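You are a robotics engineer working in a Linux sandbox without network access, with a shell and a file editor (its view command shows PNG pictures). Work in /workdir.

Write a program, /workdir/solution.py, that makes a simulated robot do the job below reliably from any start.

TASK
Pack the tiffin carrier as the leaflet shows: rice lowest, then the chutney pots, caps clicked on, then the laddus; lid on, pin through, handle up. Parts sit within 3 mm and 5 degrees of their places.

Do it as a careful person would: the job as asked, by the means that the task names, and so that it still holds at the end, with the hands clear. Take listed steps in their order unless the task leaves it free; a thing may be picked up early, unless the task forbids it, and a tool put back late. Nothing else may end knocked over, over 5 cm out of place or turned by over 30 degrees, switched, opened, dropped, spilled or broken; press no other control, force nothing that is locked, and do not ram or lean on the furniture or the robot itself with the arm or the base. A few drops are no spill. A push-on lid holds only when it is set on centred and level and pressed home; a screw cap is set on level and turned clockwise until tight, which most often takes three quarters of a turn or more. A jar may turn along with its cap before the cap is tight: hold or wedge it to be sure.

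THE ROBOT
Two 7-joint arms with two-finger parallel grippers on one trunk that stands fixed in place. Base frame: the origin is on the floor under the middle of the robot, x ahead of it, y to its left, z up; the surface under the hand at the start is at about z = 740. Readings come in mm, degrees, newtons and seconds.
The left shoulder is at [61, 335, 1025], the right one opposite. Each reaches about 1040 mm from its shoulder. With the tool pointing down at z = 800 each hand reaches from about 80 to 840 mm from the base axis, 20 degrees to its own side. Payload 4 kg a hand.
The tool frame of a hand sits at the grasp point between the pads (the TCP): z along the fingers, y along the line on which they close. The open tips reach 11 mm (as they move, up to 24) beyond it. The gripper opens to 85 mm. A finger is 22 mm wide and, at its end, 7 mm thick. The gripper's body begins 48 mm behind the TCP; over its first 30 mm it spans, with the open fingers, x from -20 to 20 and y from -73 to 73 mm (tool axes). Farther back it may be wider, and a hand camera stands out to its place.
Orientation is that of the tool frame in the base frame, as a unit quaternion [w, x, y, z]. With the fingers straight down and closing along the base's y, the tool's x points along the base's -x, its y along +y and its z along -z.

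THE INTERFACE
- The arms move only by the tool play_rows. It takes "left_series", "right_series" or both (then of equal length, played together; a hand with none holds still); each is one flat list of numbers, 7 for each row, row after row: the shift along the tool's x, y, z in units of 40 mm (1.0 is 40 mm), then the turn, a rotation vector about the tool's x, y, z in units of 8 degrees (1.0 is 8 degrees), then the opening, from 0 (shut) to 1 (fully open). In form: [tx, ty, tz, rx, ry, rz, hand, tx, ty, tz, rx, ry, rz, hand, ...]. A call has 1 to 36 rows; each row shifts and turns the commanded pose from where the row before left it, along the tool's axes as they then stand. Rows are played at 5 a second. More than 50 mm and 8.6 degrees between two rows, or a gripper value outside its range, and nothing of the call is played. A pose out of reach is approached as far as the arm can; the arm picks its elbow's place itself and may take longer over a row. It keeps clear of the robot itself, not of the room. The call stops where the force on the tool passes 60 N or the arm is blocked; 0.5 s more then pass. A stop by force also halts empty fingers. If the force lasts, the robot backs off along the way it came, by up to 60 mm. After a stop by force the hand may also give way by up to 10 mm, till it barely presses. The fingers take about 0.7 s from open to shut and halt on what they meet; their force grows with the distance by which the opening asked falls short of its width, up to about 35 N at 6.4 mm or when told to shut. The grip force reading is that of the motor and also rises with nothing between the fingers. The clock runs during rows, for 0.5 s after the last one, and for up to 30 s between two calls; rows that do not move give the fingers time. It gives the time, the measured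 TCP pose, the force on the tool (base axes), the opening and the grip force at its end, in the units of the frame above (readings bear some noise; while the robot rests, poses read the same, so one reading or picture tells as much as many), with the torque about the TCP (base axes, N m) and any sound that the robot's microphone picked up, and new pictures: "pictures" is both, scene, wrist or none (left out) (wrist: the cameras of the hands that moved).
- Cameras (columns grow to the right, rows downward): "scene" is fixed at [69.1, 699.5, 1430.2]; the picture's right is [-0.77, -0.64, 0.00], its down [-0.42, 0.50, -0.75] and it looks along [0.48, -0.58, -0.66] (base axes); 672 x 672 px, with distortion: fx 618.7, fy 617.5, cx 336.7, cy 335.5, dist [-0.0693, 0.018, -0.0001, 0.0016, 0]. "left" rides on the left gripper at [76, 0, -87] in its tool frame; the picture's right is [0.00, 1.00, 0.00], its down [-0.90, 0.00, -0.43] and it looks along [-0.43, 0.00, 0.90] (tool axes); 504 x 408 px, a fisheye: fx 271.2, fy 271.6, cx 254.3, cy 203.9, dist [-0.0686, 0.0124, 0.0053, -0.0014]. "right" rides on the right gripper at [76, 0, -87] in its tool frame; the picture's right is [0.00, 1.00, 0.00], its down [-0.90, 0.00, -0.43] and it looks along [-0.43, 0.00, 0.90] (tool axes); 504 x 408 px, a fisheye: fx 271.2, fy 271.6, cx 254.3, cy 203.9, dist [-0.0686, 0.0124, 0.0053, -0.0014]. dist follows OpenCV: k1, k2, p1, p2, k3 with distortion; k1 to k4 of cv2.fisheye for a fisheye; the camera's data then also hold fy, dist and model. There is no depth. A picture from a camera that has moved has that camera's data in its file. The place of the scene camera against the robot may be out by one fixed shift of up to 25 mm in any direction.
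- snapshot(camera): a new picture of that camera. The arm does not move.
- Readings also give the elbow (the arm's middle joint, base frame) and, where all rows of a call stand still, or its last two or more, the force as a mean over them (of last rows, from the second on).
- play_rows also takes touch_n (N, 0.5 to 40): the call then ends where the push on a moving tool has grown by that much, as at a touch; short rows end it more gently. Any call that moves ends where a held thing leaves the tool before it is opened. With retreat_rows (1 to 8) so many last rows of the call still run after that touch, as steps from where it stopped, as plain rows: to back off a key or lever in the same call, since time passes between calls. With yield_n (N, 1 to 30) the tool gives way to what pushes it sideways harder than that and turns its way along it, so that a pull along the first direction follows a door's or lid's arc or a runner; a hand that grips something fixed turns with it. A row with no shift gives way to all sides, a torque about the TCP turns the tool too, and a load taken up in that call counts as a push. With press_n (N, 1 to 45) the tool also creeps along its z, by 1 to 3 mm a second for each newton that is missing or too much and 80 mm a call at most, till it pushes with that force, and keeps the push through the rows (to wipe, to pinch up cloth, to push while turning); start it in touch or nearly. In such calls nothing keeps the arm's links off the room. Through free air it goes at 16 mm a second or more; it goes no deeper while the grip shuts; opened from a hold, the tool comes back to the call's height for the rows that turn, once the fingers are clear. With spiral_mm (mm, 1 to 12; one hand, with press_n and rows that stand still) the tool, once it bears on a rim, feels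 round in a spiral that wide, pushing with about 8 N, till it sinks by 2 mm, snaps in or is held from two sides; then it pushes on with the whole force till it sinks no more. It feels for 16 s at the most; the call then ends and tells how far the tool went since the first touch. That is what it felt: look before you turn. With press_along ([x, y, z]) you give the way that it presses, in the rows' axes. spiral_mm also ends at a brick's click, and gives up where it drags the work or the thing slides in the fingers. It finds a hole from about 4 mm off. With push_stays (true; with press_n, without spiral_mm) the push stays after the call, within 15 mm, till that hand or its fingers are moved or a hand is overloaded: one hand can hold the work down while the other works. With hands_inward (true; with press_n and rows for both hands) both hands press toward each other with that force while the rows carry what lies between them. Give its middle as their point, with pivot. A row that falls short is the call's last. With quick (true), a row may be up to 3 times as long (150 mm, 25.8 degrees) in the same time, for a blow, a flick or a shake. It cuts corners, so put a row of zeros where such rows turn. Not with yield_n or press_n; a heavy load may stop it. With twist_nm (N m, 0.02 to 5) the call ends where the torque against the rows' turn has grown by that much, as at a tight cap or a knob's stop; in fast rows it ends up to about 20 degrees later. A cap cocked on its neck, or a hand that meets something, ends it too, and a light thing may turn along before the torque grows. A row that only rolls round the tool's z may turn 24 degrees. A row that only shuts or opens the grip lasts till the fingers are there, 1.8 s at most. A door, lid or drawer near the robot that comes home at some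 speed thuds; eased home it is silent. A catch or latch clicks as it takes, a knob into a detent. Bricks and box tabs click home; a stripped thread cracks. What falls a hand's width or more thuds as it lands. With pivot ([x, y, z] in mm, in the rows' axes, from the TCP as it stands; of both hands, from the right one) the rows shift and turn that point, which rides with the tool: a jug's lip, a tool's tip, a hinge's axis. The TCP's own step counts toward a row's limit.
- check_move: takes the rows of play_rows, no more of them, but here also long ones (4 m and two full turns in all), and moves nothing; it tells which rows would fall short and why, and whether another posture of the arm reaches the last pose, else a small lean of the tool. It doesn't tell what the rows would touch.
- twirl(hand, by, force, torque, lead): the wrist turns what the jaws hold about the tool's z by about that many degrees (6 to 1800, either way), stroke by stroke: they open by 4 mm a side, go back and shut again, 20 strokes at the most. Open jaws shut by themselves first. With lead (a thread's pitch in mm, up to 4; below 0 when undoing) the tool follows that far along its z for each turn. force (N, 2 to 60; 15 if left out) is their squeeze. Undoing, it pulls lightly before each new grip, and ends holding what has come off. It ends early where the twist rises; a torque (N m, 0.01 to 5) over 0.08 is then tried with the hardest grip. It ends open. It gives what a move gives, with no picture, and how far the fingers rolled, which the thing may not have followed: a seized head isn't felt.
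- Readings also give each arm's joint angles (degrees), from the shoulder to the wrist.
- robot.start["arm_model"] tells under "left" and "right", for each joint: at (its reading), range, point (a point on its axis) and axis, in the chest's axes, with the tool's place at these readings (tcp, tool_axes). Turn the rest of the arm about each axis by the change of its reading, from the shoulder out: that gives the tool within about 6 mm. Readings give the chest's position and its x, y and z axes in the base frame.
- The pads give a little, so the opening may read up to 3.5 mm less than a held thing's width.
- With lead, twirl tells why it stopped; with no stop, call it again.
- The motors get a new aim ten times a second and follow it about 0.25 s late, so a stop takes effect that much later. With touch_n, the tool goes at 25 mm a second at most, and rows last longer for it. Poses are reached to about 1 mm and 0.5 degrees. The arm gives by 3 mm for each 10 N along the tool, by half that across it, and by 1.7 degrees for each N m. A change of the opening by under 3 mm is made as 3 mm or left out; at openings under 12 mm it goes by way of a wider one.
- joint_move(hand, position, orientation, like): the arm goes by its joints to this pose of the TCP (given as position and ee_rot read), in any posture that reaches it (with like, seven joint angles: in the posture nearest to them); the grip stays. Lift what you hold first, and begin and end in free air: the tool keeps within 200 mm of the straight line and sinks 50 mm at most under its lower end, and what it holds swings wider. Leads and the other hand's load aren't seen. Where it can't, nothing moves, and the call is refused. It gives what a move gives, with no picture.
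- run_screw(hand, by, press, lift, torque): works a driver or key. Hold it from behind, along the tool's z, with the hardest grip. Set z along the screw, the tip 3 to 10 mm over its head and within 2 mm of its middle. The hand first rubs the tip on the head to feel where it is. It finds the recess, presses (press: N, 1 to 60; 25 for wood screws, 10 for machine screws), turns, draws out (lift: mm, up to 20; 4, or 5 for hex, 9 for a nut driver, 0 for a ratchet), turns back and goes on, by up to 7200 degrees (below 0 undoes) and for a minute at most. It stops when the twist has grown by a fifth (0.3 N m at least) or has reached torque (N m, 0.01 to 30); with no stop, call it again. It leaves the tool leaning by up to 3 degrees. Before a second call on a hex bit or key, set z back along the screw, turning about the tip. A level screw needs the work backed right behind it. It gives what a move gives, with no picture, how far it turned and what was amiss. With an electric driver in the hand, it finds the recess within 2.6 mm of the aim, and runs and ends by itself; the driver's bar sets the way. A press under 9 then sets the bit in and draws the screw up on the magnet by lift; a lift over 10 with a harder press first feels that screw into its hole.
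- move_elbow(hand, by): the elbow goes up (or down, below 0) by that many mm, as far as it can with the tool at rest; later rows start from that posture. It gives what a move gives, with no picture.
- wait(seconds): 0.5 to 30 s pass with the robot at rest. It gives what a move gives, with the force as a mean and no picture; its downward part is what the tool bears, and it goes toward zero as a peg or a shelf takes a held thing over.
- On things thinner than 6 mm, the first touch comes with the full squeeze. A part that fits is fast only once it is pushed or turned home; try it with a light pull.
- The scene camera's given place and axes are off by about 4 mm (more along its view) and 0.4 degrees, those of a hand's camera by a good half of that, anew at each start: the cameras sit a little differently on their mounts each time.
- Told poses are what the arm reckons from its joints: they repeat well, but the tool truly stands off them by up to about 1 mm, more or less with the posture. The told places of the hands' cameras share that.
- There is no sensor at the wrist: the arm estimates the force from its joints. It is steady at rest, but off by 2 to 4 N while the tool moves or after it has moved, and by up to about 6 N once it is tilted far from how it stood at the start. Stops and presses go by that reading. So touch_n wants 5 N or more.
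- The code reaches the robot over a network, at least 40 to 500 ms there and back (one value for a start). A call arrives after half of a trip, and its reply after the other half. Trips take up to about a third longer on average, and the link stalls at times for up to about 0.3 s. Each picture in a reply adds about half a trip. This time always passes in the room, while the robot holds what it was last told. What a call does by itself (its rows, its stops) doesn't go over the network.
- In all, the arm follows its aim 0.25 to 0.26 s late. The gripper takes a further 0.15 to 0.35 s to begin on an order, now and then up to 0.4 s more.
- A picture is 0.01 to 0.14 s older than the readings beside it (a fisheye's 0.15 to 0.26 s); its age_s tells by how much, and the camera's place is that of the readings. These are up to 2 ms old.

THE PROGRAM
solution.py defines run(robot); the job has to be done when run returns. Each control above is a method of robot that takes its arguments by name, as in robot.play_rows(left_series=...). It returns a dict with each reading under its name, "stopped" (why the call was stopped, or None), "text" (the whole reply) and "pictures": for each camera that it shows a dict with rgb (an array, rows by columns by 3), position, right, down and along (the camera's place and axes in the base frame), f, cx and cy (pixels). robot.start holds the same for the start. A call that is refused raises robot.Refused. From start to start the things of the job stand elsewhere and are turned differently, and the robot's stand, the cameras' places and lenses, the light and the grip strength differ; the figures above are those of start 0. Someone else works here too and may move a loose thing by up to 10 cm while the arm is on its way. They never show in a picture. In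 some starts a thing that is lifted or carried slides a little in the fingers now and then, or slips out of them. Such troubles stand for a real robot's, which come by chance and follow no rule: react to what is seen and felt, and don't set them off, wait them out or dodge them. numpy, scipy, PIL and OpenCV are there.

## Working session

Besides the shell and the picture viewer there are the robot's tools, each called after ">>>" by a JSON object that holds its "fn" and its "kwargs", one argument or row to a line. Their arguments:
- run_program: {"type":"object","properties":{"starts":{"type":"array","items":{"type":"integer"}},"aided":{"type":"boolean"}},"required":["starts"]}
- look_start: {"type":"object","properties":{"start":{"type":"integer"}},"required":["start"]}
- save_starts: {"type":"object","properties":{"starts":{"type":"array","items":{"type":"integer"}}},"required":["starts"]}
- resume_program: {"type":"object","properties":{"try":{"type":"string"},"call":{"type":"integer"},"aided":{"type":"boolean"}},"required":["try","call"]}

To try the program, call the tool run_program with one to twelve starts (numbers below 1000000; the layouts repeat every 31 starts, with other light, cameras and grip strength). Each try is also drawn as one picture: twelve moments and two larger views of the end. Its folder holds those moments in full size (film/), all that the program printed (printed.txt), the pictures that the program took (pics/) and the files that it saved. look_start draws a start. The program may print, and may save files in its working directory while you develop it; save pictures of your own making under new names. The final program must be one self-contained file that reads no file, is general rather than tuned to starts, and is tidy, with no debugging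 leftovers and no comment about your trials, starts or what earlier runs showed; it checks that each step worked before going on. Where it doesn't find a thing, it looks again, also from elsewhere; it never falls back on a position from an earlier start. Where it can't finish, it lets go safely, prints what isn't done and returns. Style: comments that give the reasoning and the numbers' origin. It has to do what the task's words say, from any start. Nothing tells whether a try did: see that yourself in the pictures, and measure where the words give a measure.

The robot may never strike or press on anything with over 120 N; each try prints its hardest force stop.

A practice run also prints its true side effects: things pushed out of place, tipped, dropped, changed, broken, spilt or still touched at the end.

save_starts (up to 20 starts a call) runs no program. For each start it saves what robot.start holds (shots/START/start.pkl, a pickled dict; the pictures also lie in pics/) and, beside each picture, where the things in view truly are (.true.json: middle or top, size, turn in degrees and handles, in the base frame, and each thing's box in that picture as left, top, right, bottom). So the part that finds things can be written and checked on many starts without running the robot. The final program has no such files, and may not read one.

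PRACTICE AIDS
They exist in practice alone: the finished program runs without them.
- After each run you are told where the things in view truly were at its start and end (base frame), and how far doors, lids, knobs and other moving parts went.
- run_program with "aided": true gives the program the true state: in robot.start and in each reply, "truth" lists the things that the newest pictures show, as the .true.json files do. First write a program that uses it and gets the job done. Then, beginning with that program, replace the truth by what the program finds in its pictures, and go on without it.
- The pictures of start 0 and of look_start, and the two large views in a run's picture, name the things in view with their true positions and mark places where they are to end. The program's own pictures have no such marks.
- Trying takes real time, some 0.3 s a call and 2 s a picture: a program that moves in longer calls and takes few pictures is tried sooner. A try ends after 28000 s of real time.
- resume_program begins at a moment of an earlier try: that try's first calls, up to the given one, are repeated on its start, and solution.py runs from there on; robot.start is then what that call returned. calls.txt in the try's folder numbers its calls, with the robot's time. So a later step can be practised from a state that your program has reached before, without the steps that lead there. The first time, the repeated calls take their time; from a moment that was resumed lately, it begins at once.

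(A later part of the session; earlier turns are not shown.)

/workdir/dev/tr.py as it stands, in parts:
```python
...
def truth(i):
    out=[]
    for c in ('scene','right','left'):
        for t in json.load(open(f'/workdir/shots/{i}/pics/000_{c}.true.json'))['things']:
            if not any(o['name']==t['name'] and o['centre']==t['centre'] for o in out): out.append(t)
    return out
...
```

View /workdir/v/a.png

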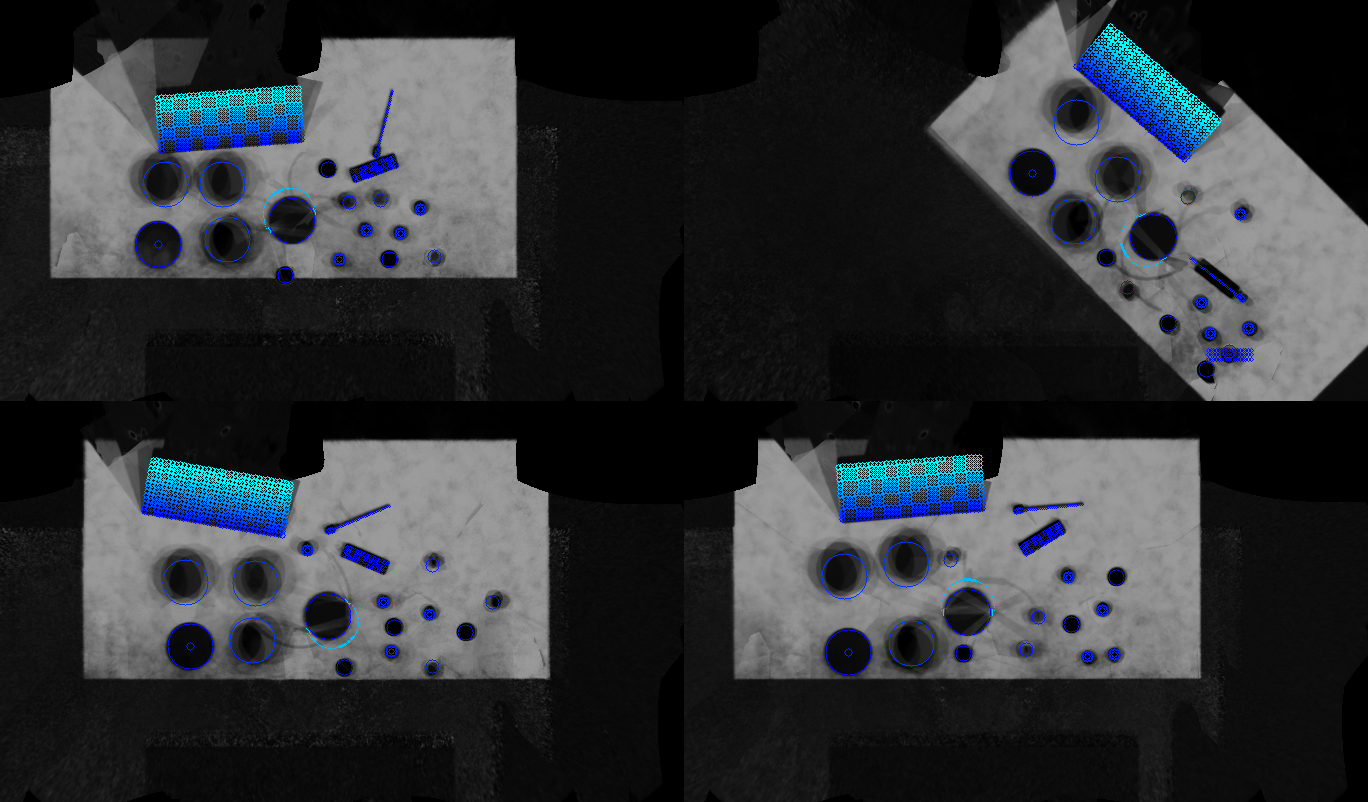

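View /workdir/v/b.png

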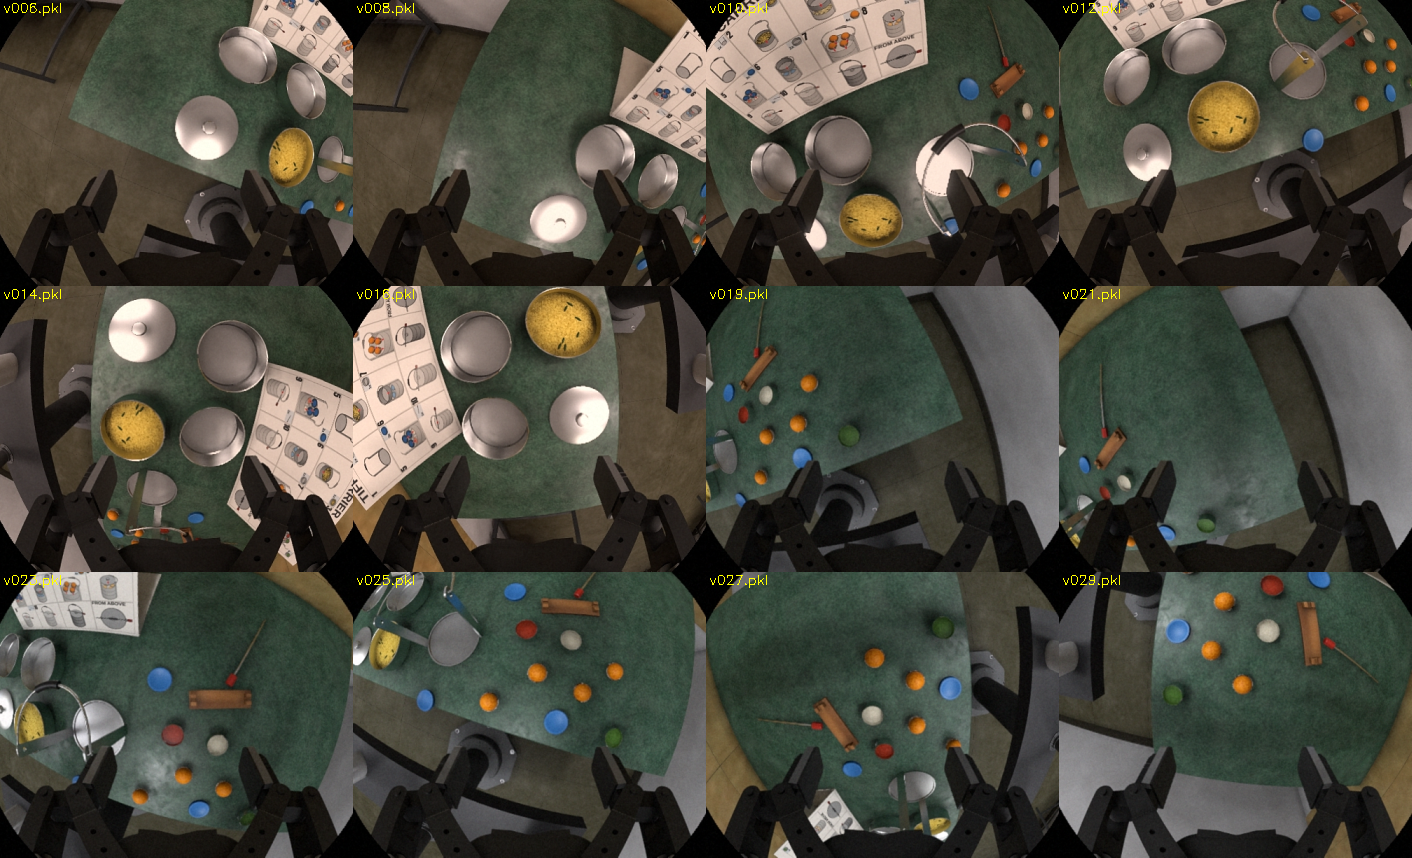

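```bash
cd /workdir/dev && cat e9.py e10.py e12.py e13.py | cut -c1-260
```

```text
def run(robot):
    rig=Rig(robot); a=rig.right; T=tru(rig)
    fr=getframe(rig); names=('chutney pot','blue pot cap')
    for c,ang,pot,mode in (([510,-249],210,(-31.1,-18.7),0),([427,-416],330,(31,-17.4),1)):
        w=52; ztip=4.5; lean=-15
        R=pointing_down(-75 if ang==210 else 110,lean); g=held(at_height(c,TABLE),R,w,ztip)
        a.move(up(a.pose,1000),up(g,1000),g.moved(Z*25),opening=72,still=2); a.look()
        c2=near(rig,'blue pot cap',c)['centre']
        if apart(c,c2)>3: print('moved',c2); g=held(at_height(c2,TABLE),R,w,ztip); a.move(g.moved(Z*25))
        s=a.move(g,touch_n=8); st(a,'down',s); a.grip(0); st(a,'grip')
        fy=heading(fr.R[:,0]); t=held(fr.out([*pot,59+30]),pointing_down(fy+ang+180,lean),w,ztip)
        dirn=unit(Z-fr.R@polar(0.2 if ang!=90 else 0.1,ang))
        hi=t.moved(dirn*(1010-t.p[2])/dirn[2])
        a.move(up(g,1010),hi,step=35,still=2)
        a.move(t.moved(dirn*20),step=15,still=2); a.move(t.moved(Z*5),step=5,still=2); a.look(); st(a,'hover')
        rep(rig,names,fr)
        zt=lambda: print('cap bottom',((a.pose.out([0,0,tip_reach(a.width)]))[2]-TABLE-ztip).round(1))
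        s=a.move(t.moved(-Z*12),step=1.5,touch_n=6); st(a,'set',s); zt(); a.look()
        if mode==0:
            for n in (10,20,30,40):
                s=a.play([],still=8,press_n=n,press_along=give(a.pose.R)); st(a,f'press{n}',s); zt()
                if 'snap' in rig.reading['text']: break
            a.move(a.pose.moved(-a.pose.R@give(a.pose.R)*n*.28),step=4); st(a,'ease')
            a.grip(58)
        else:
            a.grip(58); a.move(a.pose.moved(Z*22),step=10); a.grip(0); a.look(); rep(rig,names,fr)
            p=held(fr.out([*pot,92]),a.pose.R,0,0); p=p.moved(flat(a.pose.R[:,0])*-11*np.sign(-a.pose.R[2,0]))
            a.move(p.moved(Z*14),step=5); s=a.move(p.moved(-Z*5),step=1.5,touch_n=6); st(a,'touch',s); zt();a.look()
            for n in (10,20,30,40):
                s=a.play([],still=8,press_n=n,press_along=give(a.pose.R)); st(a,f'press{n}',s); zt()
                if 'snap' in rig.reading['text']: break
            a.move(a.pose.moved(-a.pose.R@give(a.pose.R)*n*.28),step=4); st(a,'ease')
        a.look()
        a.move(a.pose.moved(Z*20),step=10); a.move(hi,step=20,still=2); a.look()
    rep(rig,names,fr)
def run(robot):
    rig=Rig(robot); a=rig.right; l=rig.left; T=tru(rig)
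    fr=getframe(rig); names=('laddu','tiffin frame','tiffin tier')
    print(a.move(Pose([480,-150,1030],a.pose.R),Pose([400,-520,1100],pointing_down(240))))
    lp=l.pose
    tier(rig,l,np.array([704,408,767.]),fr,102.6)
    l.move(up(l.pose,1080),lp)
    for c,ang,pyaw,last in (([725,-98],45,-150,38),([523,-168],135,-160,37),([670,-533],225,-160,36),([740,-433],315,-160,34)):
        w=38; ztip=12; lean=-25
        R=pointing_down(pyaw,lean); g=held(at_height(c,TABLE),R,w,ztip)
        if ang==45: R=pointing_down(-100,lean); g=held(at_height(c,TABLE),R,w,ztip)
        a.move(up(a.pose,1010),up(g,1010),g.moved(Z*45),opening=60,still=2); a.look()
        c2=near(rig,'laddu',c)['centre']
        if apart(c,c2)>3: print('moved',c2); g=held(at_height(c2,TABLE),R,w,ztip); a.move(g.moved(Z*45))
        s=a.move(g,touch_n=8); st(a,'down',s); a.look()
        for o in range(42,last-1,-1):
            a.grip(o); print(' ',o,a.width,a.read('finger_force'),end=';')
            if o>last: a.grip(47)
        print(); a.look()
        fy=heading(fr.R[:,0]); t=held(fr.out(polar(40,ang,109)),pointing_down(fy+ang+180,lean),w,ztip)
        dirn=unit(Z-fr.R@polar(0.2,ang))
        hi=t.moved(dirn*(1020-t.p[2])/dirn[2])
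        print('ease',a.ease(t),a.ease(hi))
        a.move(up(g,1020),hi,step=30,still=2); a.look(); st(a,'hi')
        a.move(t.moved(dirn*10),step=12,still=2); a.look(); st(a,'hover')
        a.move(t.moved(Z*.5),step=4); st(a,'set'); rep(rig,('laddu',),fr)
        a.grip(46); a.move(a.pose.moved(Z*20),hi,step=15,still=2); a.look()
    rep(rig,names,fr)
def run(robot):
    rig=Rig(robot); a=rig.right; l=rig.left; T=tru(rig)
    fr=getframe(rig); fy=heading(fr.R[:,0]); names=('tiffin lid','tiffin frame','locking pin')
    p=near(rig,'locking pin',[0,0]); print(p); y=p['yaw']
    c=at_height(p['centre'],TABLE)+polar(91.5,y)
    g=held(c+polar(2,y),pointing_down(y+180,30),16.8,6.7)
    print('ease',a.ease(g)); print(a.move(up(a.pose,900),up(g,900),g.moved(Z*50),opening=36,still=2)); a.look()
    s=a.move(g,touch_n=8); st(a,'down',s); a.look(); a.grip(0); st(a,'grip'); a.look()
    pin=a.pose.inverse()@Pose(c+Z*8.3,turn(Z,y)@turn(Y,-1.55))
    def at(x,dy=0,dz=0): return Pose(fr.out([x,dy,188.5+dz]),fr.R)@pin.inverse()
    L=195.5
    print('ease',[a.ease(at(x)) for x in (74.5+L+10,90)])
    print(a.move(up(g,960),at(74.5+L+30),at(74.5+L+8),step=25,still=3)); a.look(); st(a,'before'); tru(rig); print(near(rig,'locking pin',c))
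    for x in (74.5+L-8,L,-71.5+L+6,-71.5+L-8,91):
        s=a.move(at(x),step=4,still=2); st(a,f'x{x}',s); a.look(); rep(rig,names,fr)
    a.grip(30); a.look(); a.move(a.pose.moved(-a.pose.R[:,2]*60),step=15,still=2); a.look(); rep(rig,names,fr)
def run(robot):
    rig=Rig(robot); a=rig.right; l=rig.left; T=tru(rig)
    fr=getframe(rig); fy=heading(fr.R[:,0]); names=('tiffin lid','tiffin frame','locking pin')
    R=pointing_down(fy+180)
    def at(ang): return held(fr.out([0,97*np.sin(np.radians(ang)),200+97*np.cos(np.radians(ang))]),R,11,-9)
    print([a.ease(at(x)) for x in (100,0)],a.ease(at(0).moved(Z*30)))
    g=at(100)
    print(a.move(up(a.pose,1010),up(g,1010),opening=30,still=2)); a.look()
    s=a.move(g,touch_n=6); st(a,'down',s); a.look(); a.grip(8); st(a,'grip'); a.look()
    for b in (100,80,60,40,20):
        s=a.play([at(x) for x in np.arange(b-2.5,max(b-20,1)-.1,-2.5)],still=2); st(a,f'b{b}',s); rep(rig,('tiffin frame',),fr)
    a.look(); a.grip(30); a.look(); a.move(a.pose.moved(Z*30),step=10,still=8); a.look(); rep(rig,names,fr)
    a.move(Pose([400,-420,1100],pointing_down(200)))
```

```bash
cd /workdir && grep -m1 -A14 "snap" runs/014_start1/log.txt | cut -c1-420; echo ....; grep -m1 -B1 -A12 "as was asked" runs/010_start1/log.txt | cut -c1-500; python3 -c "
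import sys; sys.path.insert(0,'dev')
from tr import *
print({t['name'] for t in truth(0)}); print([t for t in truth(0) if 'rest' in t['name'] or 'frame' in t['name']])"
```

```text
#1 snapshot {'camera': 'scene'}
taken
#2 snapshot {'camera': 'scene'}
taken
#3 play_rows {'right_series': 36}
clock: 181.5
left_position: [389.2, 564.8, 1129.1]
left_ee_rot: [0.001, 0.887, -0.461, 0.0]
left_force: [0.1, -0.5, -0.6]
left_torque: [-0.07, 0.15, -0.02]
left_grip_width: 17.9
left_finger_force: 0.0
left_joint angles: [-66.7, 17.0, -44.0, 75.9, 11.7, 91.8, 79.2]
left_elbow: [100.9, 441.8, 1427.8]
right_position: [510.8, -253.6, 937.5]
....
chest axes: [[1.0, 0.0, 0.0], [0.0, 1.0, 0.0], [0.0, 0.0, 1.0]]
stopped in row 9 (left hand): the force on the tool changed by as much as was asked; the commanded pose now lies on the row's line, as far along as the tool got
#20 snapshot {'camera': 'scene'}
taken
#21 play_rows {'left_series': 3}
clock: 47.3
left_position: [505.6, -36.4, 797.9]
left_ee_rot: [-0.001, 0.725, 0.688, 0.001]
left_force: [0.8, 1.1, -0.8]
left_mean force: [0.65, 1.11, -1.36]
left_torque: [-0.2, 0.24, -0.14]
left_grip_width: 17.9
left_finger_force: 0.1
left_joint angles: [40.1, 50.3, 1.4, 75.9, -1.2, 53.9, -125.5]
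{'chutney pot', 'tiffin lid', 'tiffin frame', 'rice tier', 'tiffin tier', 'blue pot cap', 'laddu', 'locking pin'}
[{'name': 'tiffin frame', 'centre': [541.0, 25.0, 843.0], 'size': [149.0, 142.0, 207.0], 'yaw': -68.0, 'tilt': 0, 'foot_top_z': [740.0, 947.0], 'box': [342, 187, 424, 345]}]
```

```bash
cd /workdir && grep -h "heard" runs/01*_start1/log.txt | sort | uniq -c | cut -c1-200; grep -h -B22 -A3 -m1 "heard" runs/014_start1/log.txt | grep -v "^left\|chest\|joint\|elbow" | cut -c1-330; grep -h "^stopped\|^row\|^note" runs/0*/log.txt | sed 's/[0-9.]\+/N/g' | sort | uniq -c | cut -c1-260; cat runs/014_start1/printed.txt | head -30 | cut -c1-200
```

```text
      3 heard: snap
clock: 204.0
right_position: [559.3, -10.3, 846.0]
right_ee_rot: [-0.109, 0.518, 0.845, 0.071]
right_force: [-3.1, -3.4, 20.3]
right_mean force: [-2.92, -3.08, 18.17]
right_torque: [-0.2, 0.53, -0.05]
right_grip_width: 52.4
right_finger_force: 34.4
heard: snap
#17 play_rows {'right_series': 3}
clock: 205.2
      5 stopped in row N (left hand): the force on the tool changed by as much as was asked; the commanded pose now lies on the row's line, as far along as the tool got
     18 stopped in row N (right hand): the force on the tool changed by as much as was asked; the commanded pose now lies on the row's line, as far along as the tool got
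down None [ 510.8 -254.2  764.2] F [-0.2, 1.7, 0.2] w 72.0 gf 0.0 []
grip None [ 511.  -253.8  765.1] F [-0.1, 1.3, 0.1] w 52.4 gf 33.7 []
hover None [557.9 -11.8 858. ] F [0.0, 0.3, 0.9] w 52.4 gf 34.1 []
    chutney pot [ 0.1 37.1 74. ] [799.0, 829.0] tilt 0 167.0
    chutney pot [ 30.  -17.5  74. ] [799.0, 829.0] tilt 0 42.0
    blue pot cap [-30.1 -18.6  99. ] [833.0, 844.0] tilt 0 -95.0
set stopped in row 13 (rig [558.8 -11.7 847.4] F [-0.4, 0.5, 1.5] w 52.4 gf 33.5 []
cap bottom 83.1
press10 None [558.8 -11.3 847.1] F [-1.2, -0.1, 9.8] w 52.4 gf 33.6 []
cap bottom 82.8
press20 None [559.3 -10.3 846. ] F [-3.1, -3.4, 20.3] w 52.4 gf 34.4 ['heard: snap']
cap bottom 81.7
ease None [559.3 -10.3 846.1] F [-0.2, 0.9, 11.1] w 52.4 gf 34.4 []
down None [ 424.9 -410.8  764.7] F [-0.6, 1.2, 0.2] w 72.4 gf 0.0 []
grip None [ 424.8 -410.8  764.8] F [-0.6, 1.2, 0.2] w 52.4 gf 33.6 []
hover None [556.2 -64.9 858. ] F [1.3, 1.6, -0.3] w 52.4 gf 33.8 []
    chutney pot [ 0.1 37.1 74. ] [799.0, 829.0] tilt 0 166.0
    chutney pot [-32.1 -17.7  74. ] [799.0, 829.0] tilt 0 -96.0
    chutney pot [ 30.  -17.5  74. ] [799.0, 829.0] tilt 0 42.0
    blue pot cap [-32.1 -17.7  87. ] [821.0, 832.0] tilt 0 -95.0
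    blue pot cap [ 32.  -17.4  99. ] [833.0, 845.0] tilt 0 23.0
set stopped in row 12 (rig [557.  -64.1 847.2] F [0.3, 1.1, 1.8] w 52.0 gf 33.7 []
cap bottom 82.8
    chutney pot [ 0.1 37.1 74. ] [799.0, 829.0] tilt 0 166.0
    chutney pot [-32.1 -17.7  74. ] [799.0, 829.0] tilt 0 -96.0
    chutney pot [ 31.  -17.4  74. ] [799.0, 829.0] tilt 0 42.0
    blue pot cap [-32.1 -17.7  87. ] [821.0, 832.0] tilt 0 -95.0
    blue pot cap [ 31.  -17.4  88. ] [822.0, 833.0] tilt 0 23.0
touch stopped in row 11 (rig [552.4 -72.2 859.3] F [-0.7, -0.7, 1.7] w 0.0 gf 23.6 []
cap bottom 91.3
```

```bash
cd /workdir && grep "^  4\|^ *42" runs/016_start1/printed.txt | cut -c1-300; cat runs/019_start1/printed.txt | cut -c1-160 | head -24; cat dev/e15.py | cut -c1-220; cat dev/e7.py | cut -c1-200 | head -30
```

```text
  42 42.0 0.0;  41 41.2 0.0;  40 40.0 0.2;  39 40.0 2.0;  38 40.0 5.6;
  42 42.4 0.0;  41 41.2 0.2;  40 40.4 0.0;  39 39.3 0.1;  38 38.7 1.2;  37 38.7 4.0;
  42 42.4 0.1;  41 41.2 0.1;  40 40.4 0.0;  39 39.3 0.0;  38 38.7 1.1;  37 38.7 5.0;  36 38.7 9.4;
  42 42.0 0.0;  41 41.2 0.0;  40 40.4 0.2;  39 40.4 1.7;  38 40.4 5.2;  37 40.4 11.2;  36 40.4 16.1;  35 40.4 19.5;  34 40.4 20.4;
[np.float64(6.804123910897772), np.float64(16.437036193434807)] 10.300464892544213
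None
down None [667.5 -43.6 938.9] F [0.1, 1.0, 0.5] w 30.4 gf 0.0 []
grip None [669.5 -44.5 939.1] F [2.6, 1.1, -1.1] w 14.4 gf 28.4 []
b100 None [668.9 -44.1 972.4] F [3.1, 2.5, -1.5] w 14.4 gf 28.3 []
    tiffin frame [ 1.00e-01 -1.00e+00  1.04e+02] [740.0, 947.0] tilt 0 -94.0
b80 None [ 656.2  -42.4 1004.2] F [3.3, 1.6, -1.3] w 14.0 gf 27.8 []
    tiffin frame [ -0.9  -1.1 104. ] [740.0, 947.0] tilt 0 -93.0
b60 None [ 634.1  -42.  1028.7] F [-2.4, 1.8, -5.3] w 13.7 gf 20.1 []
    tiffin frame [ 1.00e-01 -1.00e+00  1.04e+02] [740.0, 947.0] tilt 0 -94.0
b40 None [ 606.7  -41.4 1047.5] F [-0.9, 1.6, -7.4] w 13.3 gf 18.8 []
    tiffin frame [1.00e+00 1.00e-01 1.04e+02] [740.0, 948.0] tilt 0 -93.0
b20 None [ 577.2  -38.9 1054.4] F [2.7, 4.6, 0.4] w 12.7 gf 17.5 []
    tiffin frame [1.00e+00 1.00e-01 1.03e+02] [740.0, 947.0] tilt 0 -93.0
    tiffin frame [1.00e+00 1.00e-01 1.03e+02] [740.0, 947.0] tilt 0 -93.0
    tiffin lid [  1.9   1.1 168. ] [893.0, 923.0] tilt 0 -151.0
    locking pin [1.00e+00 1.00e-01 1.87e+02] [916.0, 938.0] tilt 108 -93.0
def run(robot):
    rig=Rig(robot)
    def frame():
        f=[t for t in rig.call('snapshot',camera='scene')['truth'] if t['name']=='tiffin frame'][0]
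        print('   frame',f['centre'],f['yaw'],f['tilt'],f['foot_top_z'],'F',a.read('force'),a.read('torque'),'w',a.width)
        return standing(at_height(f['centre'],TABLE),f['yaw'])
    for a in rig.arms: a.unwind()
    F=frame()
    best=None
    for by in (170,-170,140,-140,110,-110,80,-80):
      for a in rig.arms:
        for s,yaw in product((1,-1),(90,270)):
            G=tips_at(np.array([s*73,-15,175.]),pointing_down(yaw),3)
            F2=standing(F.p,F.yaw+by)
            e=min(a.ease((F@G).moved(45*Z)),a.ease((F2@G).moved(45*Z)))
            if e>0 and best is None: best=(a,G,by,s,yaw,e)
    a,G,by,s,yaw,e=best; print(a.name,best[2:])
    a.travel((F@G).moved(45*Z),1040,opening=24); a.look(); F=frame()
    a.travel((F@G).moved(45*Z),0,opening=24)
    print('touch',a.move(F@G,step=5,touch_n=8)); a.look(); a.grip(0); frame(); a.look()
    a.move((F@G).moved(20*Z),step=6,still=4); frame(); a.look()
    F2=standing(F.p,F.yaw+by)
    way=a.wound(F2@G)[0]-a.wound(F@G)[0]; way=by+360*round((way-by)/360); print('way',way)
    a.play([(standing(F.p,F.yaw+way*k)@G).moved(20*Z) for k in np.linspace(0,1,int(abs(way)/5))],still=3); frame(); a.look()
    print('touch',a.move((F2@G).moved(-4*Z),step=2,touch_n=6),a.pose.p-(F2@G).p); frame()
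    a.grip(20); a.move(a.pose.moved(45*Z),step=10,still=2); frame(); print('want',F2.p,wrap(F2.yaw)); a.look()
    a.travel(a.parking,1040)
def tru(rig):
    r=rig.call('snapshot',camera='scene'); return r['truth']
def rep(rig,names,fr):
    for t in tru(rig):
        if t['name'] in names and apart(t['centre'],fr.p)<130: print('   ',t['name'],fr.into(t['centre']).round(1),t['foot_top_z'],'tilt',t.get('tilt'),t.get('yaw'))
def extra(rig):
    return [l for l in rig.reading['text'].split('\n') if not l.startswith(('left_','right_','clock','chest','left j','right j'))]
def st(a,tag,s=None): print(tag,s,a.pose.p.round(1),'F',a.read('force'),'w',a.width,'gf',a.read('finger_force'),extra(a.rig))
def home(rig):
    for a in rig.arms:
        up=Pose(at_height(a.shoulder+polar(380,a.posture(a.pose)['bearing']),1130),a.pose.R)
        a.move(Pose(at_height(a.pose.p,max(1060,a.pose.p[2])),a.pose.R),up)
        b=a.side*35
        a.straighten(Pose(at_height(a.shoulder+polar(400,b),1130),pointing_down(b+180-a.side*90))); a.park=a.aim
def getframe(rig):
    f=[t for t in tru(rig) if t['name']=='tiffin frame'][0]
    return Pose(at_height(f['centre'],TABLE),turn(Z,f['yaw']))
def up(p,z): return Pose(at_height(p.p,z),p.R)
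def tier(rig,a,c,fr,foot):
    b=heading(a.shoulder-c)
    g=Pose(at_height(c,TABLE+55-26+24)+polar(68.3,b),pointing_down(b+90))
    a.move(up(a.aim,1020),up(g,1020),up(g,880),opening=26,still=2); a.look()
    s=a.move(g,touch_n=8); st(a,'down',s); a.grip(0); st(a,'grip'); a.look()
    a.move(up(g,900),step=20,still=3); st(a,'lift'); a.look()
    fy=heading(fr.R[:,0])
    t=Pose(fr.out([0,-68.3,foot+53]),pointing_down(fy))
    a.move(up(g,1010),up(t,1010),step=30,still=2); a.look()
    for t_ in tru(rig):
        if 'tier' in t_['name'] and t_['centre'][2]>900: print('in hand',fr.into(t_['centre']).round(1),t_['tilt'],t_['foot_top_z']); off=flat(np.array(t_['centre'])-getframe(rig).p)
    t=t.moved(-off)
```

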